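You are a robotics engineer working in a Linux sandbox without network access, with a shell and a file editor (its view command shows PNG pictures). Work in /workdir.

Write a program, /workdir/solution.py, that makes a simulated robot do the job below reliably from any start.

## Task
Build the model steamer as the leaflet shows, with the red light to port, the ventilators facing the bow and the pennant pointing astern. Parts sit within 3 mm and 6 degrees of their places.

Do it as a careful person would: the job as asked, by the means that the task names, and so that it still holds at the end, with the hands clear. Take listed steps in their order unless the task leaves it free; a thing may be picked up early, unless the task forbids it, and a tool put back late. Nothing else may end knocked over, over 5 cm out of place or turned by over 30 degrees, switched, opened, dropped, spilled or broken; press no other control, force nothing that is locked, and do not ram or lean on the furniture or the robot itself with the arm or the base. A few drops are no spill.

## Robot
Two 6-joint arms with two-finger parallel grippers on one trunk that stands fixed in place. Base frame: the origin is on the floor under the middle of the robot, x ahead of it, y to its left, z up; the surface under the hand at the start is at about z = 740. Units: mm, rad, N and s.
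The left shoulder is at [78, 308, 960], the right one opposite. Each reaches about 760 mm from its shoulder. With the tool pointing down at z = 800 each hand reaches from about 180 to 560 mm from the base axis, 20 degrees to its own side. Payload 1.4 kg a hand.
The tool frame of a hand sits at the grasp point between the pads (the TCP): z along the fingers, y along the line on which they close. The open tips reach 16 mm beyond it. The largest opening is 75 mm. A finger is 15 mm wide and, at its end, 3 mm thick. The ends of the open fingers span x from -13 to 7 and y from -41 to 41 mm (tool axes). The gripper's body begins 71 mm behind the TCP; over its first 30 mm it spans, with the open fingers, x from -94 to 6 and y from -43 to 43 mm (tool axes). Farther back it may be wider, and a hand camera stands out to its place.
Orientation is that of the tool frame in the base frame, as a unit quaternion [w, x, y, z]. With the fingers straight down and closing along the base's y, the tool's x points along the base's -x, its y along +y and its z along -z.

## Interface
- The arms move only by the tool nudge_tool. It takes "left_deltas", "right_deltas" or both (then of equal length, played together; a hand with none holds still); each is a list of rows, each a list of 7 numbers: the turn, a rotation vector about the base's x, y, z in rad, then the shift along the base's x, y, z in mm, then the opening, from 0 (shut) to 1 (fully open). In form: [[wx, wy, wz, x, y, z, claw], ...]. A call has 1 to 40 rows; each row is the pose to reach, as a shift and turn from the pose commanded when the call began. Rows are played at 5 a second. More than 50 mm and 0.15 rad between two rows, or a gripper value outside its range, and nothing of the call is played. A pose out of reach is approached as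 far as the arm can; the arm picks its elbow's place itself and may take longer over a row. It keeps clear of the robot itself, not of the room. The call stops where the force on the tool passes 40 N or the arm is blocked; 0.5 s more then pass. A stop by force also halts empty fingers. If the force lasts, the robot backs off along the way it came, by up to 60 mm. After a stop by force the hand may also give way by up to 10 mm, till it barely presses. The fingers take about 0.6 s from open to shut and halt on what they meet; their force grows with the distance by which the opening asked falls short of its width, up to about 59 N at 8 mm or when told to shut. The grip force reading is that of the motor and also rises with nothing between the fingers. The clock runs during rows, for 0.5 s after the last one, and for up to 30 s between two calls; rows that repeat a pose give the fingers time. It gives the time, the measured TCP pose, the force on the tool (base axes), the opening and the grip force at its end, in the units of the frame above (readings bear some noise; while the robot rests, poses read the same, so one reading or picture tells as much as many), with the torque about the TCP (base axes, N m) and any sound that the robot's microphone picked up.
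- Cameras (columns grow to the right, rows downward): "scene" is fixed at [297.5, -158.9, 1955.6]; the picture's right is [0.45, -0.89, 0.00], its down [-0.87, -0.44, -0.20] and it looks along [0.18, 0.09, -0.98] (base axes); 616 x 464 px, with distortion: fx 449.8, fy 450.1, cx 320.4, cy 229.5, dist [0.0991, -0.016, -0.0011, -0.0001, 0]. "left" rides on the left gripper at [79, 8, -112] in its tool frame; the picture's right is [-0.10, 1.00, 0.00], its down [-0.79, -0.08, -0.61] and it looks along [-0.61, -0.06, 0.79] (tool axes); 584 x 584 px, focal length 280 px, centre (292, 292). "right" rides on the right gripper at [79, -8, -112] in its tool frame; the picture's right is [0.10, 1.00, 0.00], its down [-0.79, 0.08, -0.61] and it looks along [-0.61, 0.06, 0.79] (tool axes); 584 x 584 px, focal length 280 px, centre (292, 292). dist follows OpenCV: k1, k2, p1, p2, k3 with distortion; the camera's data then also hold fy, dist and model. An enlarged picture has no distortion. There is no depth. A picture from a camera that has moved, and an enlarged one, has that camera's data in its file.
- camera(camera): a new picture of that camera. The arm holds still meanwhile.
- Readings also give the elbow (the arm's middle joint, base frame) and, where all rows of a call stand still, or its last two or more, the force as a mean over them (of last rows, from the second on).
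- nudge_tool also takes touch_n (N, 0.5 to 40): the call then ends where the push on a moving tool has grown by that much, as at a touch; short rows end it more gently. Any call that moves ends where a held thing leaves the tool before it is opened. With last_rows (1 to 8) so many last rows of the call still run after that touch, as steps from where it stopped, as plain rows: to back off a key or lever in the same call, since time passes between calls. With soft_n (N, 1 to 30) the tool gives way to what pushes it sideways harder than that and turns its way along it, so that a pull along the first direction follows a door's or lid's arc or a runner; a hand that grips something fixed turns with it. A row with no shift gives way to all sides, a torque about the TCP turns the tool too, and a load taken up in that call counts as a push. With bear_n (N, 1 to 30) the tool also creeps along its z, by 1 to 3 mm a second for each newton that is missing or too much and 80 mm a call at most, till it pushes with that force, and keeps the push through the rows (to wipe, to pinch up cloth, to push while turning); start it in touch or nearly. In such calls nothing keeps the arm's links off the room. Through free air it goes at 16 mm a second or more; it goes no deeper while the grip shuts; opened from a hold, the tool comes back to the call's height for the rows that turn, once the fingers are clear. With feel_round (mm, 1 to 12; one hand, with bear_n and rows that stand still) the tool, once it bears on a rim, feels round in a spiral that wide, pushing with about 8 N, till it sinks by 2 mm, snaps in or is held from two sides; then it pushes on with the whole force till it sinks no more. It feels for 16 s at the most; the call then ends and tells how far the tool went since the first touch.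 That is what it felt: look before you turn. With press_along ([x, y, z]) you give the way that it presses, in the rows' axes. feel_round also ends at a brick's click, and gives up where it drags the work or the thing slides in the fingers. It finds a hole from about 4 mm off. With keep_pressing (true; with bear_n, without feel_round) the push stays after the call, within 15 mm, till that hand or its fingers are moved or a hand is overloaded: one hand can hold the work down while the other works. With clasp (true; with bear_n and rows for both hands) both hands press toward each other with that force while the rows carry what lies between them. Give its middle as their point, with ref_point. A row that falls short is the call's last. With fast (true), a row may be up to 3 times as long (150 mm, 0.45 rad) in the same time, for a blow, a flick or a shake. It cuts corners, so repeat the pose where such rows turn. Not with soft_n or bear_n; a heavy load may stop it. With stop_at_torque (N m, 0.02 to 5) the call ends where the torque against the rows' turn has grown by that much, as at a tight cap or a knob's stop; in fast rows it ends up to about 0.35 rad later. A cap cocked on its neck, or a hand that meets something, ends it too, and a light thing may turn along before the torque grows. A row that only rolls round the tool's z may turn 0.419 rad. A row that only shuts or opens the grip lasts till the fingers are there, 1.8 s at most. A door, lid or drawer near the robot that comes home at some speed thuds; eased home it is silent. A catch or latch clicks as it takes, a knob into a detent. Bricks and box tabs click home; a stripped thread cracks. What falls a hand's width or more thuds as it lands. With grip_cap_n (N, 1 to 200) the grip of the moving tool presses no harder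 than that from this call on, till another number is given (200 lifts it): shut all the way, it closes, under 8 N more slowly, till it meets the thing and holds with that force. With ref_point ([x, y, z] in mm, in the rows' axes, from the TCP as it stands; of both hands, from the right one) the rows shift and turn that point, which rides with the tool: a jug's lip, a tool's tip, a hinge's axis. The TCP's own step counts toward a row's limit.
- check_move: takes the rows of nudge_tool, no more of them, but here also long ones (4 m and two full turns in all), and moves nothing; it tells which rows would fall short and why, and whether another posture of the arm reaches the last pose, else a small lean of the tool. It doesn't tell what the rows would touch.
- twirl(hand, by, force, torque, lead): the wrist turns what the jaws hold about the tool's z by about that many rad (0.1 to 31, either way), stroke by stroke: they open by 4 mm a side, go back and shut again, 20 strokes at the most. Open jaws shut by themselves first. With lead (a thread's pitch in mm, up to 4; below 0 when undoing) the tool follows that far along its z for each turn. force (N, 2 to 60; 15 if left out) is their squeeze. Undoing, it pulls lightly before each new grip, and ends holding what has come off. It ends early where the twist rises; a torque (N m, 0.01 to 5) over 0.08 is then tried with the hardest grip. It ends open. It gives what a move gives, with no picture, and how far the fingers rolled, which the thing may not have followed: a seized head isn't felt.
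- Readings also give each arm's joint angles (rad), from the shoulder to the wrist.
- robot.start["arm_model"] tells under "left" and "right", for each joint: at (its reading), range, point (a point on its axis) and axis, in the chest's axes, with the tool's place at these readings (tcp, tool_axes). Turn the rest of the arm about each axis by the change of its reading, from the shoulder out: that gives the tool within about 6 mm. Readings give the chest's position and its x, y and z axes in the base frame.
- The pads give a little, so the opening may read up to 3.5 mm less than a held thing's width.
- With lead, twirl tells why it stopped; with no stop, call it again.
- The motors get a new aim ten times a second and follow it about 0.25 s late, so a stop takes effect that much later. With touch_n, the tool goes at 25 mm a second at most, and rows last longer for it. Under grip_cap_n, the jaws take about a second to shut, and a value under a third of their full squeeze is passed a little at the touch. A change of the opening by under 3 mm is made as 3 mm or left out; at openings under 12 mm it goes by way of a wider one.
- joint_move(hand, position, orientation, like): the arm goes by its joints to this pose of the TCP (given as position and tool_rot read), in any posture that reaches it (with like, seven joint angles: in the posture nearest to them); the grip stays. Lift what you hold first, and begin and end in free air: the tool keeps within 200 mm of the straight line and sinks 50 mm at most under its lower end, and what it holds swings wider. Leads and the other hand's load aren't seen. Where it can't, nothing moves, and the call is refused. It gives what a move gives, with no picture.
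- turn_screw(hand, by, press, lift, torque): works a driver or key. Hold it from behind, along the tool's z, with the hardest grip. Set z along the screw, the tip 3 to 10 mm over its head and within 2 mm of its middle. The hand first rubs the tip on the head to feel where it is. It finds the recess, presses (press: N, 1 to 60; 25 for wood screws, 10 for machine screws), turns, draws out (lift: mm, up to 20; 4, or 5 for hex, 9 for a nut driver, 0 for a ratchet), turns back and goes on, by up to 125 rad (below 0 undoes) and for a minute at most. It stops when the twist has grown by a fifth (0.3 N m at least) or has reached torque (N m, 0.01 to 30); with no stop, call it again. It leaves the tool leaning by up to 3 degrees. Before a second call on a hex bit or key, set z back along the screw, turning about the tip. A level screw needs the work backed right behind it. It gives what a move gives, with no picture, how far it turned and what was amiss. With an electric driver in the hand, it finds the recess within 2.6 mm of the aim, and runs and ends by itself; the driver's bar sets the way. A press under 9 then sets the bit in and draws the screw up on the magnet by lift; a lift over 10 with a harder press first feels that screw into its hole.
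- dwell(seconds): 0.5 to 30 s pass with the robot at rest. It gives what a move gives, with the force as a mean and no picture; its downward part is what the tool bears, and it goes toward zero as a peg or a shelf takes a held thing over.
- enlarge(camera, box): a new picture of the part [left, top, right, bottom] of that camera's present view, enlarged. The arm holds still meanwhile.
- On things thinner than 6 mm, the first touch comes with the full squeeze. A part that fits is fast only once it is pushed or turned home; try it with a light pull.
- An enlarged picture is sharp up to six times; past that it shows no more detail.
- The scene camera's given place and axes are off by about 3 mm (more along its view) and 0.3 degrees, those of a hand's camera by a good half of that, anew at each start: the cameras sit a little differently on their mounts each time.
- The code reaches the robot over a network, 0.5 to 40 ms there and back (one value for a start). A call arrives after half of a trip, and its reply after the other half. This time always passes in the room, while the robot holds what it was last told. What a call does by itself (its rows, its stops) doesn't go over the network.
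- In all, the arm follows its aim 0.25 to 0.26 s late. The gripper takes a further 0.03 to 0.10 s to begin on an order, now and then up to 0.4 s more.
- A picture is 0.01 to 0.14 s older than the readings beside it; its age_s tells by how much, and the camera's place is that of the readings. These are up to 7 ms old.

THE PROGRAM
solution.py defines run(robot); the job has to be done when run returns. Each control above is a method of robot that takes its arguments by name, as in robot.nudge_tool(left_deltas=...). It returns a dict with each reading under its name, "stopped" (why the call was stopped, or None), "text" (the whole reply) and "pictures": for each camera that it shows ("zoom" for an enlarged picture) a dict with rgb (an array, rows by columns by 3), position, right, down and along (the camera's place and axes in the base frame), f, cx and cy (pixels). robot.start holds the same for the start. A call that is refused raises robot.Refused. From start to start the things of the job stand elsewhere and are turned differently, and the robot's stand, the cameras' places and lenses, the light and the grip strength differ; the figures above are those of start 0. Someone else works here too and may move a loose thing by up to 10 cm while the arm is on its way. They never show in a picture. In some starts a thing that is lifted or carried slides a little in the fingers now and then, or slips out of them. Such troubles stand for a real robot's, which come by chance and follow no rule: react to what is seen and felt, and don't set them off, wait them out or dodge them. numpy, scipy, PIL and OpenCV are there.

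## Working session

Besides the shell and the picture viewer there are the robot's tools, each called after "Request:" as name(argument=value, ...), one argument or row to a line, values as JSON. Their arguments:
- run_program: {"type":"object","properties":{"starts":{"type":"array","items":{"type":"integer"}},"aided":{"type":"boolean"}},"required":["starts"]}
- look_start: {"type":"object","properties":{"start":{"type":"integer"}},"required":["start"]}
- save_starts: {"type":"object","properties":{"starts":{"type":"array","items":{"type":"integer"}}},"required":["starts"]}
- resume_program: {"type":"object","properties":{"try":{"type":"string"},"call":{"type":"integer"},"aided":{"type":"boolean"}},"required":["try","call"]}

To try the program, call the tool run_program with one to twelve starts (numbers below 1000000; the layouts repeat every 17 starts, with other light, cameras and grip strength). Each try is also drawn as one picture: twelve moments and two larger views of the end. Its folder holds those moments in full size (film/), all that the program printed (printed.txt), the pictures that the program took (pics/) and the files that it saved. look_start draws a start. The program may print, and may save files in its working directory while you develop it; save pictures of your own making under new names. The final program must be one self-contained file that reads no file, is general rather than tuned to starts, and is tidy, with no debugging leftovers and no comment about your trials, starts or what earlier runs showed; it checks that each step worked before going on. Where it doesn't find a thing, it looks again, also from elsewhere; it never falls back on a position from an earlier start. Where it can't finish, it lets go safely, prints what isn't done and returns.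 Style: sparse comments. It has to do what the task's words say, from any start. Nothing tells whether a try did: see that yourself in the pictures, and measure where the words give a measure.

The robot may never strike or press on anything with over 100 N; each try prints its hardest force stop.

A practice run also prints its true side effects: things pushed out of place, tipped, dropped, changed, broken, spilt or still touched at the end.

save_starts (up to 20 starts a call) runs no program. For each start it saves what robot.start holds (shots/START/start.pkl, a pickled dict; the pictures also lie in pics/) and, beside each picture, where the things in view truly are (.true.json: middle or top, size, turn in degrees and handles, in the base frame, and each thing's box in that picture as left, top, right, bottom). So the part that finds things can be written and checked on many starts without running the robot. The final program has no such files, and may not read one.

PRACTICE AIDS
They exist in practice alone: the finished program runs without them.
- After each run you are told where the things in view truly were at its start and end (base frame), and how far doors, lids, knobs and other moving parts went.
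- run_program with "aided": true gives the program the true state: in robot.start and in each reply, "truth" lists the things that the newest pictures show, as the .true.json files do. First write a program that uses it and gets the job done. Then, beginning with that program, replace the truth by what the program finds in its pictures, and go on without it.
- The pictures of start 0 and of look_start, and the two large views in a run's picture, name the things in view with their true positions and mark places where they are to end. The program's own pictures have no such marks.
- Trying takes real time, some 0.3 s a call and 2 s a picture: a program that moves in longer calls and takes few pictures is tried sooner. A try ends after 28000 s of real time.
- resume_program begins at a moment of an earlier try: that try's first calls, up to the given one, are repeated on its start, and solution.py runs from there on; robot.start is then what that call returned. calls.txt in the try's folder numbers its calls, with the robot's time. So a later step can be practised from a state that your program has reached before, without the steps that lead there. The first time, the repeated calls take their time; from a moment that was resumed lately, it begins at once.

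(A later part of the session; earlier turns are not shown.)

View /workdir/v/m.png

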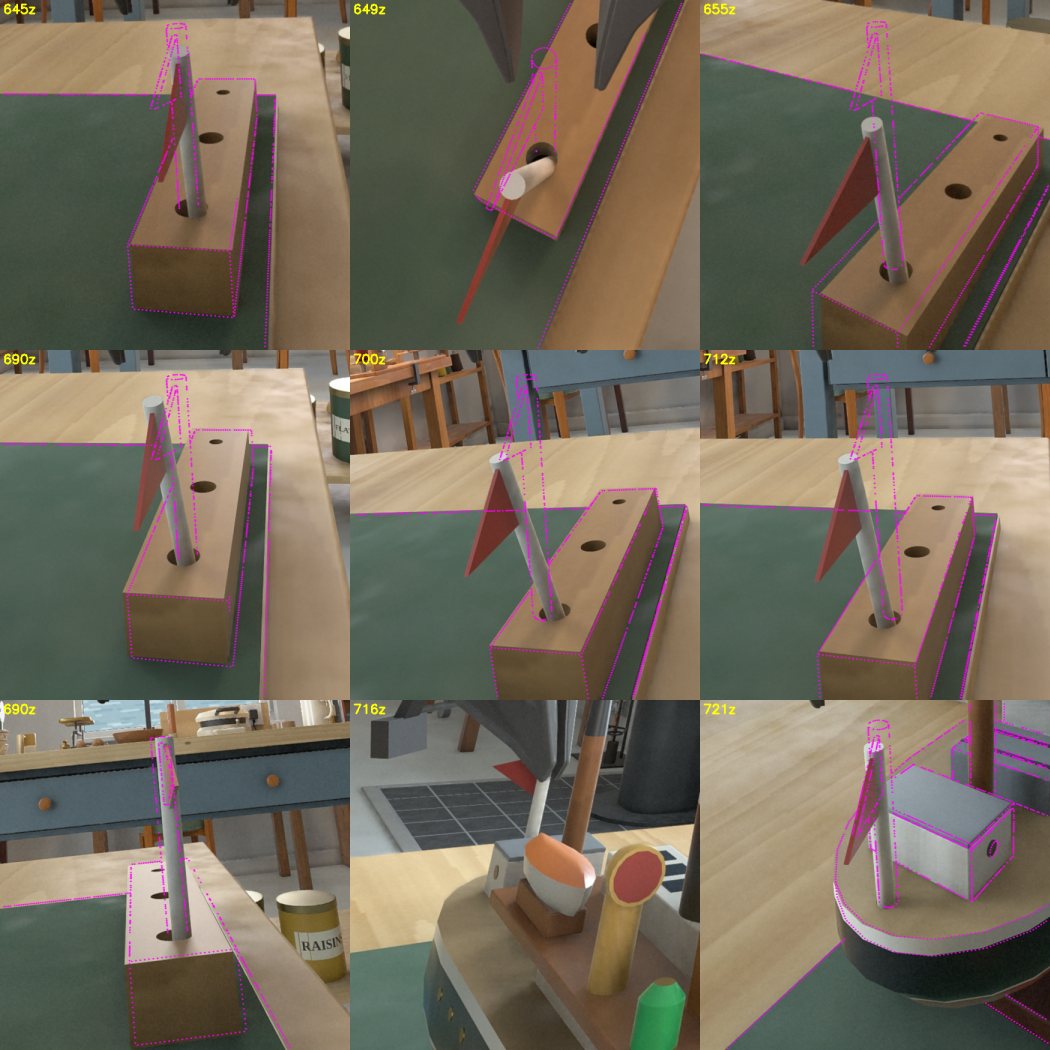

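```bash
cd /workdir && ls && wc -l src/*.py
```

```text
ba.py
bench
build.py
cal0.pkl
cal1.pkl
cal2.pkl
colours.pkl
ctl.py
dev.py
devold.py
dry.py
dry2.py
e1.py
e2.py
e3.py
e4.py
e5.py
ed.py
fake.py
finger.pkl
fl.py
k0_old.py
lib0.py
lint.py
log.pkl
mkbench.py
mkviews.py
mont.py
nf.py
notes.txt
o1.txt
o2.txt
out.pkl
par.json
pics
pmodels.py
runs
shots
solution.py
src
src_ctx3
src_ctx4
src_ctx5
src_ctx6
src_ctx7
src_ctx8
start0
t.py
t1.py
t10.py
t11.py
t12.py
t13.py
t14.py
t15.py
t16.py
t17.py
t18.py
t19.py
t2.py
t20.py
t21.py
t22.py
t23.py
t24.py
t25.py
t26.py
t27.py
t28.py
t29.py
t3.py
t30.py
t31.py
t31old.py
t32.py
t33.py
t34.py
t35.py
t36.py
t37.py
t38.py
t39.py
t4.py
t40.py
t41.py
t42.py
t43.py
t44.py
t45.py
t46.py
t47.py
t48.py
t49.py
t5.py
t50.py
t51.py
t52.py
t53.py
t54.py
t55.py
t56.py
t57.py
t58.py
t59.py
t6.py
t60.py
t61.py
t62.py
t63.py
t64.py
t65.py
t66.py
t67.py
t68.py
t69.py
t7.py
t8.py
t9.py
truth.pkl
v
views
x1.py
x2.py
x3.py
x4.py
    97 src/a_math.py
   110 src/b_shape.py
   216 src/c_kit.py
   209 src/d_see.py
   291 src/e_arm.py
   176 src/f_hand.py
   140 src/g_site.py
   124 src/h_find.py
   194 src/i_search.py
   276 src/j_plan.py
   334 src/k_act.py
   221 src/l_job.py
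    64 src/zdev.py
  2452 total
```

```bash
cd /workdir && cp -r src src_ctx9 && wc -c src/*.py && cat src/a_math.py src/b_shape.py src/c_kit.py
```

```text
  2039 src/a_math.py
  5690 src/b_shape.py
 10607 src/c_kit.py
  9861 src/d_see.py
 14786 src/e_arm.py
  9719 src/f_hand.py
  7677 src/g_site.py
  6397 src/h_find.py
 11302 src/i_search.py
 14650 src/j_plan.py
 19073 src/k_act.py
  9357 src/l_job.py
  4147 src/zdev.py
125305 total
"""Builds the model steamer: finds the parts by fitting their shapes to pictures, then sets them by sight."""
import contextlib
import copy
import itertools
import math

import cv2
import numpy as np
from scipy.sparse.csgraph import dijkstra
from scipy.spatial import ConvexHull
from scipy.spatial.transform import Rotation

# ---------------------------------------------------------------- poses

DEG = math.pi / 180
UP = np.array([0.0, 0.0, 1.0])
norm = np.linalg.norm


def rx(a):
    c, s = math.cos(a), math.sin(a)
    return np.array([[1, 0, 0], [0, c, -s], [0, s, c]])


def ry(a):
    c, s = math.cos(a), math.sin(a)
    return np.array([[c, 0, s], [0, 1, 0], [-s, 0, c]])


def rz(a):
    c, s = math.cos(a), math.sin(a)
    return np.array([[c, -s, 0], [s, c, 0], [0, 0, 1]])


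def rotmat(w):
    return cv2.Rodrigues(np.array(w, float))[0]


def rotvec(R):
    return Rotation.from_matrix(R).as_rotvec()


def pose(p=(0, 0, 0), R=None):
    T = np.eye(4)
    T[:3, 3] = p
    if R is not None:
        T[:3, :3] = R
    return T


def inv(T):
    return pose(-T[:3, :3].T @ T[:3, 3], T[:3, :3].T)


def apply(T, P):
    return np.asarray(P, float) @ T[:3, :3].T + T[:3, 3]


def shifted(T, d):
    return pose(T[:3, 3] + d, T[:3, :3])


def twist(x, pivot):
    """The motion that turns by x[:3] about the pivot and shifts by x[3:]."""
    R = rotmat(x[:3])
    return pose(pivot - R @ pivot + x[3:], R)


def gap(A, B):
    """Turn and shift, in the outer axes, that take pose A to pose B."""
    return np.r_[rotvec(B[:3, :3] @ A[:3, :3].T), B[:3, 3] - A[:3, 3]]


def motion(move, pivot):
    """The inverse of twist."""
    return gap(pose(pivot), move @ pose(pivot))


def unit(v):
    return v / max(norm(v), 1e-9)


def wrap(a):
    return (a + math.pi) % (2 * math.pi) - math.pi


def thinned(points, cell):
    return points[np.unique(np.floor(points / cell), axis=0, return_index=True)[1]]


def yaw_of(T):
    return math.atan2(T[1, 0], T[0, 0])


def tilt_of(T):
    return math.acos(max(-1.0, min(1.0, T[2, 2])))


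# ---------------------------------------------------------------- shapes made of convex solids


def box(x0, x1, y0, y1, z0, z1):
    return np.array(list(itertools.product((x0, x1), (y0, y1), (z0, z1))), float)


def block(lx, ly, z0, z1, x=0.0, y=0.0):
    return box(x - lx / 2, x + lx / 2, y - ly / 2, y + ly / 2, z0, z1)


def lathe(profile, x=0.0, y=0.0, n=32):
    a = np.arange(n) * 2 * math.pi / n
    return np.array([(x + r * math.cos(t), y + r * math.sin(t), z) for r, z in profile for t in a])


def rod(r, z0, z1, x=0.0, y=0.0, n=32):
    return lathe([(r, z0), (r, z1)], x, y, n)


def mirrored(rows):
    return np.array([(x, s * y, z) for x, y, z in rows for s in (1, -1)], float)


# Usual log(red / green), log(blue / green) and log brightness of each colour, and how much they vary.
COLOURS = {
    'white': ((0.03, -0.09, 5.1), (0.07, 0.08, 0.45)), 'grey': ((-0.07, 0.01, 4.55), (0.06, 0.06, 0.35)),
    'dark': ((0.02, -0.1, 3.7), (0.11, 0.15, 0.55)), 'blue': ((-0.45, 0.37, 4.2), (0.2, 0.13, 0.55)),
    'brass': ((0.13, -0.92, 3.9), (0.16, 0.27, 0.7)), 'brown': ((0.38, -0.33, 4.24), (0.08, 0.08, 0.3)),
    'green': ((-0.65, -0.68, 4.1), (0.35, 0.18, 0.5)), 'orange': ((0.55, -0.5, 4.6), (0.11, 0.14, 0.3)),
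    'red': ((1.05, -0.36, 3.9), (0.33, 0.2, 0.5)), 'teak': ((0.42, -0.54, 3.8), (0.12, 0.14, 0.4)),
    'yellow': ((0.24, -0.66, 4.6), (0.08, 0.14, 0.45)), 'wood': ((0.15, -0.31, 4.95), (0.06, 0.08, 0.3)),
    'shade': ((0.2, -0.39, 4.55), (0.06, 0.07, 0.3)), 'glare': ((0.06, -0.19, 5.42), (0.05, 0.06, 0.13)),
    'mat': ((-0.26, -0.17, 4.0), (0.07, 0.06, 0.4)),
}


class Shape:
    """Convex solids (points, colour), with samples along their edges and on their faces."""

    def __init__(self, solids, step=1.0):
        self.solids = [np.asarray(points, float) for points, _ in solids]
        self.points = np.vstack(self.solids)
        self.low, self.high = self.points.min(0), self.points.max(0)
        self.centre = (self.low + self.high) / 2
        self.radius = norm(self.points - self.centre, axis=1).max()
        hulls = [ConvexHull(points) for points in self.solids]
        self.planes = [np.unique(h.equations.round(5), axis=0) for h in hulls]
        self.boxes = np.array([(points.min(0), points.max(0)) for points in self.solids])
        rng = np.random.default_rng(0)
        edges, faces, first = [], [], 0
        for k, (hull, (points, colour)) in enumerate(zip(hulls, solids)):
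            normals = hull.equations[:, :3]
            for i, corners in enumerate(hull.simplices):
                for c, j in enumerate(hull.neighbors[i]):
                    if j > i and normals[i] @ normals[j] < 0.99999:
                        a, b = np.delete(corners, c)
                        length = norm(points[a] - points[b])
                        n = max(1, round(length / step))
                        edges += [(first + a, first + b, (m + 0.5) / n, length / n, *normals[i], *normals[j])
                                  for m in range(n) if length > 0.3]
                tri = points[corners]
                area = norm(np.cross(tri[1] - tri[0], tri[2] - tri[0])) / 2
                n = int(area / (2 * step) ** 2 + rng.random())
                faces += [(*p, *normals[i], k) for p in rng.dirichlet((1, 1, 1), n) @ tri]
            first += len(points)
        edges, faces = rng.permutation(np.array(edges)), rng.permutation(np.array(faces))
        self.ends, self.share, self.length = edges[:, :2].astype(int), edges[:, 2:3], edges[:, 3]
        self.n1, self.n2 = edges[:, 4:7], edges[:, 7:10]
        a, b = self.points[self.ends[:, 0]], self.points[self.ends[:, 1]]
        self.edge, self.along = a + (b - a) * self.share, (b - a) / norm(b - a, axis=1)[:, None]
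        self.crease = (self.n1 * self.n2).sum(1) < math.cos(33 * DEG)
        faces = faces[self.distance(faces[:, :3] + 0.06 * faces[:, 3:6]) > 0.03]
        self.skin, self.skin_normal = faces[:, :3], faces[:, 3:6]
        self.skin_colour = np.array([list(COLOURS).index(solids[int(k)][1]) for k in faces[:, 6]])
        self.patch = (2 * step) ** 2

    def distance(self, P, reach=10.0):
        """About how far points lie outside the shape, up to reach."""
        out = np.full(len(P), float(reach))
        for planes, (low, high) in zip(self.planes, self.boxes):
            near = np.flatnonzero(((P > low - reach) & (P < high + reach)).all(1))
            if len(near):
                Q = P[near]
                boxed = norm(np.maximum(np.maximum(low - Q, Q - high), 0), axis=1)
                d = (Q @ planes[:, :3].T + planes[:, 3]).max(1)
                out[near] = np.minimum(out[near], np.where(d > 0, np.maximum(d, boxed), d))
        return out

    def hides(self, eye, P, margin=0.0):
        """Which points the shape hides from the eye."""
        hidden = np.zeros(len(P), bool)
        rays = P - eye
        reach = norm(rays, axis=1)
        rays = rays / reach[:, None]
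        middles = self.boxes.mean(1) - eye
        radii = norm(self.boxes[:, 1] - self.boxes[:, 0], axis=1) / 2 + margin
        ahead = rays @ middles.T
        close = ((middles ** 2).sum(1) - ahead ** 2 < radii ** 2) & (ahead - radii < reach[:, None])
        for k in np.flatnonzero(close.any(0)):
            i, planes = np.flatnonzero(close[:, k] & ~hidden), self.planes[k]
            slope = rays[i] @ planes[:, :3].T
            slope[np.abs(slope) < 1e-9] = 1e-9
            t = (margin - planes[:, :3] @ eye - planes[:, 3]) / slope
            enter = np.where(slope < 0, t, 0).max(1)
            leave = np.where(slope > 0, t, np.inf).min(1)
            hidden[i] = enter < np.minimum(leave - 0.05, reach[i] - 0.4)
        return hidden


# ---------------------------------------------------------------- the kit
# Ship axes: x to the bow, y to port, z up from the mat. A part's origin is the middle of its foot.

MAT_TOP, MAT_THICK, MAIN_DECK = 750.0, 10.0, 84.6
MAT = (-378.9, 378.9, -264.0, 63.6)
TABLE = (-594.0, 594.0, -289.0, 494.0)
SHEER = [(-220, 0.01), (-218, 10.7), (-212, 20.7), (-200, 31.5), (-185, 39.6), (-160, 47.2), (-130, 50.1), (60, 50.1),
         (100, 48.0), (130, 42.6), (160, 33.1), (185, 21.8), (205, 10.2), (220.2, 0.01)]
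RACK_HOLES = {'foremast': (230, -240, 0), 'mainmast': (280, -240, 0), 'flagstaff': (330, -240, 0)}
BIG = ('boat deck', 'saloon', *RACK_HOLES)


def peg(x, y, z, r, h, bevel=1.2):
    return lathe([(r, z), (r, z + h - bevel), (r - bevel, z + h)], x, y, 20), 'wood'


def hole(r, z, x=0.0, y=0.0):
    return rod(r, z - 0.1, z + 0.1, x, y, 24), 'dark'


def slipway():
    """What stands fast: the hull on its stand, the mat and the rack."""
    z = MAIN_DECK
    return [(mirrored([(x, y, h) for x, y in SHEER for h in (z, z - 6.4)]), 'wood'),
            hole(2.95, z, -208), hole(4.9, z, -148), hole(4.9, z, 145),
            (block(27, 38, z, z + 6.6, -118), 'brown'), (block(27, 38, z, z + 6.6, 108), 'brown'),
            peg(-35, 0, z, 2.6, 39.5), peg(25, 0, z, 2.6, 39.5), peg(178, 0, z, 2.8, 10.3),
            peg(-178, 12, z, 2.3, 8.3), peg(-178, -12, z, 2.3, 8.3),
            (block(317, 87.6, 0, 11.3), 'dark'), (box(*MAT, -1, 0), 'mat'), (box(210, 350, -255, -225, 0, 20), 'wood')]


def trim():
    """The bits that stand fast and have neither the table's colour nor the mat's."""
    rim = [(mirrored([(x, y + 1, MAIN_DECK - h) for x, y in SHEER for h in (6, 7)]), 'dark')]
    return rim + slipway()[:-2] + slipway()[-1:]


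def belly():
    rows = [(x * k, y * k * k, z) for x, y in SHEER for k, z in ((0.995, 76), (0.98, 52))]
    return [(mirrored(rows + [(-170, 10, 22), (185, 2, 22), (-120, 30, 24), (100, 30, 24)]), 'dark')]


def easel():
    return [(np.array([(x, y, z) for x in (105, 560) for y, z in ((140, -10), (295, 295), (340, -10))], float), 'white')]


def saloon():
    windows = [(block(9.7, 0.4, 12.2, 20.8, 20 * k, y), 'dark') for k in range(-3, 4) for y in (28, -28)]
    return [(block(150, 56, 0, 28), 'white'), hole(3.05, 28, 30), hole(3.05, 28, -30), *windows]


def boat_deck():
    pegs = ((-61, 38, 2.1, 7), (-33, 38, 2.1, 7), (22, 38, 3.1, 10), (72, 41, 2.6, 8), (63, 12, 2.6, 10))
    return [(block(170, 98, 0, 4.7), 'brown'), (box(-66, 36, -13, 13, 4.7, 19.7), 'white'), peg(14, 0, 19.7, 5, 16, 1.5),
            *[(block(11.7, 15.8, 19.6, 19.9, x), 'dark') for x in (-52, -34, -16)],
            *[peg(x, s * y, 4.7, r, h) for x, y, r, h in pegs for s in (1, -1)]]


def wheelhouse():
    return [(block(29.8, 43.8, 0, 28), 'teak'), (block(29.8, 43.8, 28, 30), 'white'), peg(0, 0, 30, 2.9, 8),
            *[(block(0.4, 10, 14.7, 24, x, y), 'dark') for x in (14.9, -14.9) for y in (-13, 0, 13)],
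            *[(block(18.2, 0.4, 14.7, 24, 0, y), 'dark') for y in (21.9, -21.9)]]


def cabin():
    ports = [(rod(2.8, y - 0.2, y + 0.2, 0, 11.6, 20)[:, [0, 2, 1]], 'dark') for y in (21.9, -21.9)]
    return [(block(27.9, 43.8, 0, 20.1), 'white'), (block(27.9, 43.8, 20.1, 22), 'grey'), *ports]


def hatch():
    return [(block(34, 45.9, 0, 15.7), 'grey'), *[(block(2.1, 45, 15.6, 16, x), 'dark') for x in (8, -8)]]


def funnel():
    bands = (0, 35.9, 41, 50.9, 56, 67.9)
    return [(rod(12.96, a, b), c) for a, b, c in zip(bands, bands[1:], ('dark', 'white', 'red', 'white', 'dark'))]


def binnacle():
    return [(lathe([(7.47, 0), (7.47, 13), (5.8, 18), (3.35, 20)]), 'brass')]


def capstan():
    return [(lathe([(9.05, 0), (9.05, 3.3), (6.15, 9.4)]), 'blue'), (rod(6.5, 3, 13.9), 'blue'), (rod(11, 13.9, 18.9), 'blue')]


def side_light(colour):
    return [(rod(6.5, 0, 3), 'brass'), (lathe([(6.5, 3), (6.5, 15), (3.05, 19)]), colour)]


def barrel():
    return [(rod(9, 0, 16), 'white'), (rod(3.6, -0.1, 16.1), 'dark')]


def ventilator():
    ahead = pose((0, 0, 35), ry(math.pi / 2))
    cowl, mouth = lathe([(3, -7.1), (6.85, -3), (9, 3.9), (9.05, 8)], n=16), rod(7.75, 7.8, 8.35, n=16)
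    return [(rod(6.25, 0, 32), 'yellow'), (apply(ahead, cowl), 'yellow'), (apply(ahead, mouth), 'red')]


def lifeboat():
    def ring(z, beam, length):
        lines = ((0, 10.1), (10, 9.45), (19, 7.8), (26, 5.4), (30.5, 3), (33, 0.3))
        return [(s * x * length / 33, y * beam, z) for x, y in lines for s in (1, -1)]
    ridge = [(s * x, 0.4, z) for x, z in ((10, 22.6), (30.5, 21)) for s in (1, -1)]
    return [(block(41.7, 12.8, 0, 9.9), 'teak'), (mirrored(ring(18.8, 1, 33) + ridge), 'orange'),
            (mirrored(ring(18.8, 1, 33) + ring(12.7, 0.92, 31.3) + ring(7.8, 0.57, 26.5)), 'white')]


def foremast():
    return [(lathe([(3.4, 0), (4.9, 1.5), (5.1, 105)]), 'yellow'), (rod(7.05, 105, 108), 'yellow'),
            (lathe([(3.6, 108), (3.6, 151.5), (2.1, 153)]), 'yellow')]


def mainmast():
    return [(lathe([(3.3, 0), (4.8, 1.5), (4.8, 99.7)]), 'teak'), (lathe([(4.8, 99.7), (2.9, 145)]), 'dark')]


def flagstaff():
    return [(lathe([(2.1, 0), (3.1, 1), (3.1, 80)]), 'white'),
            (mirrored([(3.1, 0.7, 58.4), (3.1, 0.7, 78), (36, 0.7, 68)]), 'red')]


class Kind:
    """A sort of part: its shape, the turns that leave it the same, its ways of lying and where to pinch it."""

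    def __init__(self, solids, order, step, pinch_at, pinch_turns=(0,), leans=(0,), pegs_apart=0.0, widest=68.0):
        self.shape, self.round, self.pegs_apart, self.widest = Shape(solids, step), order > 2, pegs_apart, widest
        self.same = np.array([pose(R=rz(2 * math.pi * k / order)) for k in range(order)])
        self.pinch_at, self.pinch_turns, self.leans = np.array(pinch_at, float), pinch_turns, leans
        volumes = [ConvexHull(points).volume for points in self.shape.solids]
        self.mass_centre = np.average(self.shape.boxes.mean(1), 0, volumes)
        self.rests = self.find_rests()
        surface = np.vstack([self.shape.points, self.shape.edge, self.shape.skin])
        self.rim = thinned(surface, self.shape.radius / 3.5)

    def apart(self, T, others):
        """About how far the part's ends would move from one pose to each of the others."""
        centre = self.shape.centre
        shift = norm(others[:, :3, :3] @ centre + others[:, :3, 3] - apply(T, centre), axis=1)
        turn = norm(others[:, :3, 2] - T[:3, 2], axis=1)
        if not self.round:
            turn += norm(others[:, None, :3, 0] - self.same[:, :3, 0] @ T[:3, :3].T, axis=2).min(1)
        return shift + turn * self.shape.radius

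    def tipping(self, rest):
        """How far the part can be tilted from a way of lying and still rock back."""
        points = (self.shape.points - self.mass_centre) @ rest[:3, :3].T
        foot = points[points[:, 2] < points[:, 2].min() + 0.1]
        return min(math.atan2((foot @ rz(k * math.pi / 8)[0]).max(), -foot[0, 2]) for k in range(16))

    def find_rests(self):
        """The poses in which it lies still on a level top, upright first."""
        points, rests, downs = self.shape.points - self.mass_centre, [np.eye(4)], [-UP]
        facets = ConvexHull(points).equations
        for *down, depth in facets[np.argsort(-facets[:, 3])]:
            R = Rotation.align_vectors([-UP], [down])[0].as_matrix()
            rocked = [rz(k * math.pi / 4) @ (0.16, 0, -1) @ R for k in range(8)]
            steady = min((points @ unit(d)).max() for d in rocked) > -depth - 0.03
            if steady and (self.same[:, :3, :3] @ down @ np.transpose(downs)).max() < 0.9:
                downs.append(down)
                rests.append(pose((*-(R @ self.mass_centre)[:2], -(self.shape.points @ R[2]).min()), R))
        return rests


def make_kinds():
    def axis(*heights):
        return [(0, 0, z) for z in heights]

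    def leans(most, step):
        return range(-most, most + 1, step)
    square, around = (0, 90), range(0, 360, 15)
    return {
        'saloon': Kind(saloon(), 2, 1.5, [(x, 0, z) for x in (-30, 0, 30) for z in (14, 18)], (0,), leans(30, 6), 60),
        'boat deck': Kind(boat_deck(), 1, 1.2, [(14, 0, 28), (14, 0, 31), (-50, 0, 14), (-15, 0, 14), (22, 0, 14)], around, leans(15, 15), 60, 28),
        'funnel': Kind(funnel(), 24, 0.8, axis(25, 36, 48, 58)),
        'wheelhouse': Kind(wheelhouse(), 2, 0.7, axis(15, 20, 24), square, leans(18, 6), 24),
        'lifeboat': Kind(lifeboat(), 2, 0.7, axis(13, 15, 17), (0,), leans(40, 8), 28),
        'ventilator': Kind(ventilator(), 1, 0.5, axis(14, 20, 34), around),
        'binnacle': Kind(binnacle(), 24, 0.4, axis(7, 9.5, 12)),
        'green light': Kind(side_light('green'), 24, 0.4, axis(7, 9.5, 12), (0,), leans(8, 8)),
        'red light': Kind(side_light('red'), 48, 0.4, axis(7, 9.5, 12), (0,), leans(8, 8)),
        'capstan': Kind(capstan(), 24, 0.5, axis(12, 16)),
        'stern cabin': Kind(cabin(), 2, 0.7, axis(11, 14, 17), square, leans(18, 6), 24),
        'hatch cover': Kind(hatch(), 2, 0.7, axis(8, 10, 12), square, leans(24, 6), 40),
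        'flagstaff': Kind(flagstaff(), 1, 0.5, axis(36, 46, 72), around, widest=7),
        'mainmast': Kind(mainmast(), 24, 0.7, axis(42, 55, 70, 90)),
        'foremast': Kind(foremast(), 24, 0.7, axis(42, 55, 70, 90, 130)),
        'lamp': Kind(barrel(), 24, 0.4, axis(7, 9.5, 12)),
    }


# The leaflet's order: the part, what carries it, its place there, its turn, and how far it slides home.
LEAFLET = [
    ('saloon', None, (-5, 0, MAIN_DECK), 0, 39.5),
    ('boat deck', None, (-5, 0, MAIN_DECK + 28), 0, 11.5),
    ('wheelhouse', 'boat deck', (63, 0, 4.7), 0, 10),
    ('funnel', 'boat deck', (14, 0, 19.7), 0, 16),
    ('lifeboat', 'boat deck', (-47, 38, 4.7), 0, 7),
    ('lifeboat', 'boat deck', (-47, -38, 4.7), 0, 7),
    ('ventilator', 'boat deck', (22, 38, 4.7), 0, 10),
    ('ventilator', 'boat deck', (22, -38, 4.7), 0, 10),
    ('red light', 'boat deck', (72, 41, 4.7), 0, 8),
    ('green light', 'boat deck', (72, -41, 4.7), 0, 8),
    ('binnacle', 'wheelhouse', (0, 0, 30), 0, 8),
    ('capstan', None, (178, 0, MAIN_DECK), 0, 10.3),
    ('hatch cover', None, (-118, 0, MAIN_DECK), 0, 6.6),
    ('hatch cover', None, (108, 0, MAIN_DECK), 0, 6.6),
    ('stern cabin', None, (-178, 0, MAIN_DECK), 0, 8.3),
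    ('foremast', None, (145, 0, MAIN_DECK - 20), 0, 20),
    ('mainmast', None, (-148, 0, MAIN_DECK - 20), 0, 20),
    ('flagstaff', None, (-208, 0, MAIN_DECK - 16), 180, 16),
    ('lamp', 'foremast', (0, 0, 108), 0, 45),
]
STAGES = [(0,), (1,), (2, 3), (4, 5), (6, 7), (8, 9, 10), (11, 12, 13, 14), (15, 16, 17), (18,)]
```

```bash
cd /workdir && cat src/d_see.py src/g_site.py
```

```text
# ---------------------------------------------------------------- fitting shapes to pictures


def camera_pose(data):
    u, _, v = np.linalg.svd(np.array([data['right'], data['down'], data['along']], float).T)
    return pose(data['position'], u @ v)


class Picture:
    """One picture; T is where its camera is believed to be."""

    def __init__(self, data):
        self.T = camera_pose(data)
        self.f, self.c = float(data['f']), np.array([data['cx'], data['cy']], float) - 0.5
        rgb = np.ascontiguousarray(data['rgb'][..., :3])
        if np.any(data.get('dist', 0)):
            K = np.array([[self.f, 0, self.c[0]], [0, data.get('fy', self.f), self.c[1]], [0, 0, 1]])
            plain = K.copy()
            plain[1, 1] = self.f
            rgb = cv2.undistort(rgb, K, np.array(data['dist'], float), None, plain)
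        self.rgb = cv2.GaussianBlur(rgb.astype(np.uint8), (0, 0), 0.7)
        self.size = np.array(rgb.shape[1::-1])
        self.blurs, self.hand = {1: self.rgb}, []

    def blurred(self, stride):
        if stride not in self.blurs:
            self.blurs[stride] = cv2.GaussianBlur(self.rgb, (0, 0), 0.7 * stride)
        return self.blurs[stride]

    def fingers(self):
        """The hands in a hand camera's picture, as bodies."""
        return [(shape, self.T @ T, margin) for shape, T, margin in self.hand]

    def project(self, P):
        Q = (np.asarray(P, float) - self.T[:3, 3]) @ self.T[:3, :3]
        depth = np.maximum(Q[..., 2:], 1e-3)
        return Q[..., :2] / depth * self.f + self.c, depth[..., 0]

    def inside(self, uv, border=3):
        return ((uv >= border) & (uv <= self.size - 1 - border)).all(-1)

    def rays(self, uv):
        uv = np.asarray(uv, float)
        return np.concatenate([(uv - self.c) / self.f, np.ones(uv.shape[:-1] + (1,))], -1) @ self.T[:3, :3].T

    def on_level(self, uv, z):
        d = self.rays(uv)
        return self.T[:3, 3] + d * (z - self.T[2, 3]) / np.minimum(d[..., 2:], -1e-6)

    def sample(self, uv, image=None):
        uv = np.asarray(uv, np.float32)
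        flat = uv.reshape(len(uv), -1, 2)
        image = self.rgb if image is None else image
        out = cv2.remap(image, flat[..., 0], flat[..., 1], cv2.INTER_LINEAR, borderMode=cv2.BORDER_REPLICATE)
        return out.reshape(uv.shape[:-1] + image.shape[2:]).astype(np.float32)


def unhidden(eye, P, bodies):
    """Bodies are (shape, pose, margin)."""
    seen = np.ones(len(P), bool)
    for shape, T, margin in bodies:
        i = np.flatnonzero(seen)
        if len(i):
            back = inv(T)
            seen[i] = ~shape.hides(apply(back, eye), apply(back, P[i]), margin)
    return seen


def outline(pic, shape, T, blockers=(), spacing=3.0, most=500):
    """The shape's edge samples that show in a picture: index, point, pixel, normal in the picture, depth."""
    eye = pic.T[:3, 3]
    sight = apply(inv(T), eye) - shape.edge
    reach = norm(sight, axis=1)
    a, b = (sight * shape.n1).sum(1) / reach, (sight * shape.n2).sum(1) / reach
    i = np.flatnonzero(((a > 0) != (b > 0)) | (shape.crease & (np.minimum(a, b) > 0.1)))
    P = apply(T, shape.edge[i])
    uv, depth = pic.project(P)
    run = pic.project(P + 0.1 * shape.along[i] @ T[:3, :3].T)[0] - uv
    scale = norm(run, axis=1) + 1e-9
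    keep = pic.inside(uv) & (depth > 30)
    wanted = scale * 10 * shape.length[i] / spacing
    wanted *= min(1.0, most / max(np.minimum(wanted, 1)[keep].sum(), 1))
    keep = np.flatnonzero(keep & (i / len(shape.edge) < wanted))
    keep = keep[unhidden(eye, P[keep], [(shape, T, 0.0), *pic.fingers(), *blockers])]
    normal = run[keep][:, ::-1] * (1, -1) / scale[keep, None]
    return i[keep], P[keep], uv[keep], normal, depth[keep]


def find_edges(pic, uv, normal, reach, stride):
    """How far along each normal the likeliest edge lies, and how clear it is (0 to 1)."""
    r = int(math.ceil(reach)) + 2
    steps = np.arange(-r, r + 1.0)
    normal, side = normal * stride, normal[:, ::-1] * (stride, -stride)
    grid = (uv[:, None, None] + steps[:, None, None] * normal[:, None, None]
            + np.array([-1.5, 0, 1.5])[:, None] * side[:, None, None])
    line = pic.sample(grid, pic.blurred(stride)).mean(2)
    level = (line[:, 2:] + line[:, :-2]).mean(2) / 2
    slope = norm(line[:, 2:] - line[:, :-2], axis=2) / np.sqrt(level + 30)
    left, mid, right = slope[:, :-2], slope[:, 1:-1], slope[:, 2:]
    clear = np.clip((mid - 0.35) / 1.3, 0, 1) * ((mid >= left) & (mid > right))
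    k = (clear * mid ** 0.3 * np.exp(-0.5 * (steps[2:-2] / (0.6 * reach)) ** 2)).argmax(1)
    n = np.arange(len(uv))
    left, mid, right = left[n, k], mid[n, k], right[n, k]
    between = np.clip(0.5 * (left - right) / np.minimum(left - 2 * mid + right, -1e-6), -1, 1)
    return (steps[2:-2][k] + between) * stride, clear[n, k]


def edge_gradient(pic, uv, normal, depth):
    """Pixels along the normal for each mm that a point moves."""
    g = np.c_[normal * pic.f, -(normal * (uv - pic.c)).sum(1)] / depth[:, None]
    return g @ pic.T[:3, :3].T


ONE_PART = dict(most=250, finest=0.6, trust=600.0)


class Fit:
    def __init__(self, move, info, support, count):
        self.move, self.info, self.support, self.count = move, info, support, count


def align(pics, bodies, pivot, prior, blockers=(), reach=3.0, start=None, most=400, finest=0.0, trust=3000.0):
    """The common motion about a pivot that lays the bodies' (shape, pose) edges on those of the pictures.

    Edges are sought within reach (mm) at first, then ever closer. Together they weigh no more than trust (1/mm^2).
    """
    x = np.zeros(6) if start is None else np.array(start, float)
    info, support, count = np.zeros((6, 6)), 0.0, 0
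    scales = [pic.f / norm(pivot - pic.T[:3, 3]) for pic in pics]
    finest = max(finest, 2 / max(scales), 0.3)
    reach = max(reach, finest)
    for reach in [*np.geomspace(reach, finest, 1 + math.ceil(math.log(reach / finest, 1.6))), finest]:
        move = twist(x, pivot)
        moved = [(shape, move @ T, 0.0) for shape, T in bodies]
        rows = []
        for pic, scale in zip(pics, scales):
            stride = 2 ** max(0, math.ceil(math.log2(reach * scale / 9)))
            pixels = max(2.0, reach * scale / stride)
            for k, (shape, T, _) in enumerate(moved):
                _, P, uv, normal, depth = outline(pic, shape, T, [*moved[:k], *moved[k + 1:], *blockers], most=most)
                if len(P):
                    off, clear = find_edges(pic, uv, normal, pixels, stride)
                    g = edge_gradient(pic, uv, normal, depth)
                    noise = np.hypot((0.15 + 0.12 * pixels) * stride, 0.06 * pic.f / depth)
                    rows.append(np.c_[np.cross(P - pivot - x[3:], g), g, off, clear, noise])
        if not rows:
            return Fit(move, info, 0.0, 0)
        rows = np.vstack(rows)
        J, off, clear, noise = rows[:, :6], rows[:, 6], rows[:, 7], rows[:, 8]
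        step = np.zeros(6)
        for width in (4.0, 3.0, 2.0, 1.5, 1.5):
            w = 0.25 * clear / noise ** 2 / (1 + ((off - J @ step) / (width * noise)) ** 2) ** 2
            w *= min(1.0, trust / (w @ (J[:, 3:] ** 2).sum(1) + 1e-9))
            info = J.T @ (J * w[:, None])
            step = np.linalg.solve(info + prior, J.T @ (w * off) - prior @ x)
        x = np.r_[rotvec(rotmat(step[:3]) @ rotmat(x[:3])), x[3:] + step[3:]]
        support = float((clear * np.exp(-0.5 * ((off - J @ step) / (1.5 * noise)) ** 2)).mean())
        count = len(off)
    return Fit(twist(x, pivot), info, support, count)


def spread(turn, shift, R=np.eye(3)):
    """The weight of a belief with these deviations (degrees, mm) along the axes R."""
    W = np.zeros((6, 6))
    W[:3, :3] = R @ np.diag(1 / (np.broadcast_to(turn, 3) * DEG) ** 2) @ R.T
    W[3:, 3:] = R @ np.diag(1 / np.broadcast_to(shift, 3).astype(float) ** 2) @ R.T
    return W


def edge_maps(pic, slack):
    """For eight directions of the normal: how much of such an edge lies within slack pixels."""
    gx, gy = (cv2.Sobel(pic.rgb, cv2.CV_32F, *d, scale=0.25) for d in ((1, 0), (0, 1)))
    xx, yy, xy = (gx * gx).sum(2), (gy * gy).sum(2), (gx * gy).sum(2)
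    clear = np.clip((np.sqrt((xx + yy) / (pic.rgb.mean(2, np.float32) + 30)) - 0.5) / 1.8, 0, 1)
    angle = np.arctan2(2 * xy, xx - yy)
    disc = cv2.getStructuringElement(cv2.MORPH_ELLIPSE, (slack | 1, slack | 1))
    maps = []
    for k in range(8):
        m = clear * np.clip((np.cos(angle - k * math.pi / 4) - 0.55) / 0.35, 0, 1)
        m = cv2.GaussianBlur(cv2.dilate(m, disc), (0, 0), 0.4 * slack)
        maps.append(m - 0.6 * cv2.blur(m, (10 * slack + 1,) * 2))
    return np.array(maps)


def direction_bins(normal):
    return np.round(np.arctan2(normal[:, 1], normal[:, 0]) / (math.pi / 8)).astype(int) % 8


def best_turns(pic, bodies, pivot, blockers, span, keep=4):
    """Turns of the bodies about a pivot, within span degrees, that match the picture best."""
    found = [outline(pic, s, T, [*[(*b, 0.0) for b in bodies if b[1] is not T], *blockers], 6.0, 200) for s, T in bodies]
    P, bins = np.vstack([f[1] for f in found]), direction_bins(np.vstack([f[3] for f in found]))
    if len(P) < 20:
        return [np.zeros(3)]
    steps = np.linspace(-span, span, 15) * DEG
    turns = np.array(list(itertools.product(steps, repeat=3)))
    maps = edge_maps(pic, 5)
    scores = []
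    for some in np.array_split(turns, 15):
        uv = pic.project((P - pivot) @ Rotation.from_rotvec(some).as_matrix().transpose(0, 2, 1) + pivot)[0]
        u, v = np.clip(uv + 0.5, 0, pic.size - 1).astype(int).transpose(2, 0, 1)
        scores.append((maps[bins, v, u] * pic.inside(uv)).sum(1))
    best = []
    for i in np.argsort(-np.concatenate(scores))[:300]:
        if len(best) < keep and all(norm(turns[i] - t) > 2.5 * DEG for t in best):
            best.append(turns[i])
    return best



# ---------------------------------------------------------------- what stands on the table, and moving among it


class Part:
    def __init__(self, name, kind, T):
        self.name, self.kind, self.shape, self.T = name, kind, kind.shape, T
        self.step, self.refusals, self.changes = None, 0, 0

    def middle(self):
        return apply(self.T, self.shape.centre)


class Site:
    """The ship, the parts and the two arms."""

    def __init__(self, robot):
        self.robot, self.hand, self.kinds, self.odds = robot, Hand(), make_kinds(), colour_odds()
        self.slipway, self.belly, self.easel = Shape(slipway(), 1.2), Shape(belly(), 8), Shape(easel(), 20)
        self.unknown = Shape([(box(-600, 600, -300, 300, 0, 85), 'dark'), (box(200, 380, -270, -210, 0, 160), 'dark')], 50)
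        self.ship_parts = Shape(trim(), 8)
        self.arms = [Arm(robot, hand, self.hand) for hand in ('left', 'right')]
        self.arms[0].mate, self.arms[1].mate = self.arms[::-1]
        self.ship, self.parts, self.surveyed = None, [], False
        self.scene, self.surveys, self.mislaid, self.pinches = None, 0, [], {}
        self.failed, self.stopovers = {name: [] for name in self.kinds}, dict.fromkeys(self.kinds, 0)
        watch(self)  #D

    def grasps(self, part):
        """The ways to pinch a part; those like ones that have failed cost more."""
        if part.name not in self.pinches:
            self.pinches[part.name] = find_grasps(part.kind, self.hand)
        rough = rough_grasps(part.kind, self.hand, part.T) if part.T[2, 2] < 0.98 and part in self.lying() else []
        grasps = Grasps(self.pinches[part.name] + rough)
        for T in self.failed[part.name]:
            unlike = norm(grasps.T[:, None, :3, :3] - part.kind.same[:, :3, :3] @ T[:3, :3], axis=(2, 3)).min(1)
            grasps.cost += 3 * np.exp(-(unlike / 0.3) ** 2)
        return grasps

    def carrier(self, step):
        """The shape and the pose of what a step's part sits on."""
        name = LEAFLET[step][1]
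        if name is None:
            return self.slipway, self.ship
        return next(((p.shape, p.T) for p in self.parts if p.name == name and p.step is not None), None)

    def seat(self, step):
        _, _, offset, turn, _ = LEAFLET[step]
        return self.carrier(step)[1] @ pose(offset, rz(turn * DEG))

    def fixtures(self):
        return [(self.slipway, self.ship), *[(p.shape, p.T) for p in self.parts if p.step is not None]]

    def lying(self, but=None):
        held = [arm.held for arm in self.arms]
        return [p for p in self.parts if p is not but and p not in held]

    def room(self, but=None, surveyed=False, step=None):
        if self.ship is None:
            return Room([])
        fast = [self.slipway, self.easel] + [self.unknown] * (not (self.surveyed or surveyed))
        return Room([*[(shape, self.ship) for shape in fast], *[(p.shape, p.T) for p in self.lying(but)]],
                    None if step is None else (but.shape, self.seat(step)))

    def blockers(self, but=(), fixtures=True):
        """All that may hide something from a camera."""
        bodies = [(p.shape, p.T, 0.5) for p in self.lying() if p not in but and (fixtures or p.step is None)]
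        bodies += [(self.belly, self.ship, 0.0)] + [(self.slipway, self.ship, -0.3)] * fixtures
        return bodies + [(arm.held.shape, arm.pose() @ arm.grip, 1.0) for arm in self.arms if arm.held and arm.held not in but]

    def carried(self, arm, width):
        points = self.hand.points(width)
        if arm.held:
            points = np.vstack([points, apply(arm.grip, thinned(arm.held.shape.edge, 6.0))])
        return points

    def way(self, arm, goal, room, points):
        """The shortest way to joint angles that keeps the points clear of everything, and how much room it lacks."""
        def margins(qs):
            Ts = np.array([arm.pose(q) for q in qs])
            return Ts, np.c_[room.clearance(Ts, points), self.hand.from_trunk(Ts) / 4, room.above(arm.limb(qs)) / 4]

        def lack(qs):
            Ts, have = margins(qs)
            gone = norm(Ts[:, None, :3, 3] - ends[:, :3, 3], axis=2)
            return (np.minimum((19, 0, 0), (at_ends - (1.6, 1, 1) + 0.2 * gone[..., None]).min(1)) - have).max(1)
        nodes = np.array([arm.q, goal])
        ends, at_ends = margins(nodes)
        rng = np.random.default_rng(0)
        eased = [shifted(T @ pose((0, 0, -back)), UP * rise) for T in ends for back in (0, 35, 80) for rise in (0, 35, 80, 150)]
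        folds = np.array([(0, -7, 0, 0, 0, 0), (0, -18, 0, 0, 0, 0), (0, -24, 20, 0, 0, 0), (0, -40, 25, 0, 0, 0)]) * DEG
        strays = nodes[0] + rng.random((30, 1)) * (goal - arm.q) + rng.normal((0, -25, 0, 0, 0, 0), 18, (30, 6)) * DEG
        more = np.vstack([arm.solve(np.array(eased)), (nodes[:, None] + folds).reshape(-1, 6), strays])
        more = more[(leeway(more) > 0) & (norm(more[:, None] - nodes, axis=2).min(1) > DEG)]
        nodes = np.vstack([nodes, more[lack(more) < 8]])
        costs, lacks = norm(nodes[:, None] - nodes, axis=2) + 0.05, {}
        while True:
            before, path = dijkstra(costs, False, 1, True)[1], [0]
            while path[-1] != 1:
                path.append(before[path[-1]])
            legs = [(min(leg), max(leg)) for leg in zip(path, path[1:])]
            if all(leg in lacks for leg in legs):
                return nodes[path[1:]], max(lacks[leg] for leg in legs)
            for i, j in set(legs) - set(lacks):
                lacks[i, j] = short = max(0, lack(np.array(arm.rows(nodes[[i, j]], 12.0))).max()) if len(lacks) < 400 else 99
                costs[i, j] = costs[j, i] = costs[i, j] + 0.1 * short + 0.03 * short ** 2

    def travel(self, arm, goal, room, opening=None):
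        if np.isnan(goal).any():
            raise Trouble('out of reach')
        if not arm.in_step or np.abs(arm.q - arm.aim).max() > 3 * DEG:
            arm.jump(np.clip(arm.q, LOWEST, HIGHEST))
        via, lack = self.way(arm, goal, room, self.carried(arm, max(opening or 0, arm.width)))
        note('  travel lack', round(lack, 1), len(via)) if lack > 2 else 0  #D
        if lack > 14:
            raise Trouble('no free way')
        arm.follow(via, opening=opening)

    def park(self, arm, watching=False):
        """Takes an arm out of the way, to where it sees the ship from the side or to where it hides nothing from above."""
        q = np.array((38, 13, 88, 63, 66, 70) if watching else (65, 0, 90, 75, 0, 0)) * DEG
        q[[0, 4, 5]] *= arm.side
        if np.abs(arm.q - q).max() > 5 * DEG:
            self.travel(arm, q, self.room(), None if arm.held else OPEN)

    def viewpoint(self, arm, target, distance, room, tilt=15, turn=0):
        """Joint angles that show the target from about that far, with the tool tilted and turned about so."""
        radial = math.atan2(*(target - arm.foot[:3, 3])[1::-1])
        sight = unit(np.array([-0.2, 0, 1]))
        options = np.array(list(itertools.product((0.7, 0.85, 1, 1.2, 1.4), range(-30, 61, 10), range(-80, 81, 20))))
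        Ts = np.array([tool(target, radial + b * DEG, a * DEG) @ pose(-arm.mount[:3, 3] - sight * distance * k)
                       for k, a, b in options])
        qs = arm.solve(Ts)
        cost = 6 * np.abs(options[:, 0] - 1) + np.abs(options[:, 1] - tilt) / 15 + np.abs(options[:, 2] - turn) / 30
        good = np.flatnonzero((leeway(qs) > 3) & (np.hypot(*(Ts[:, :2, 3] - arm.foot[:2, 3]).T) > 150) & (Ts[:, 0, 3] > 190))
        good = good[room.clearance(Ts[good], self.carried(arm, OPEN)) > 19]
        if not len(good):
            raise Trouble('no place to look from')
        return qs[good[cost[good].argmin()]]
```

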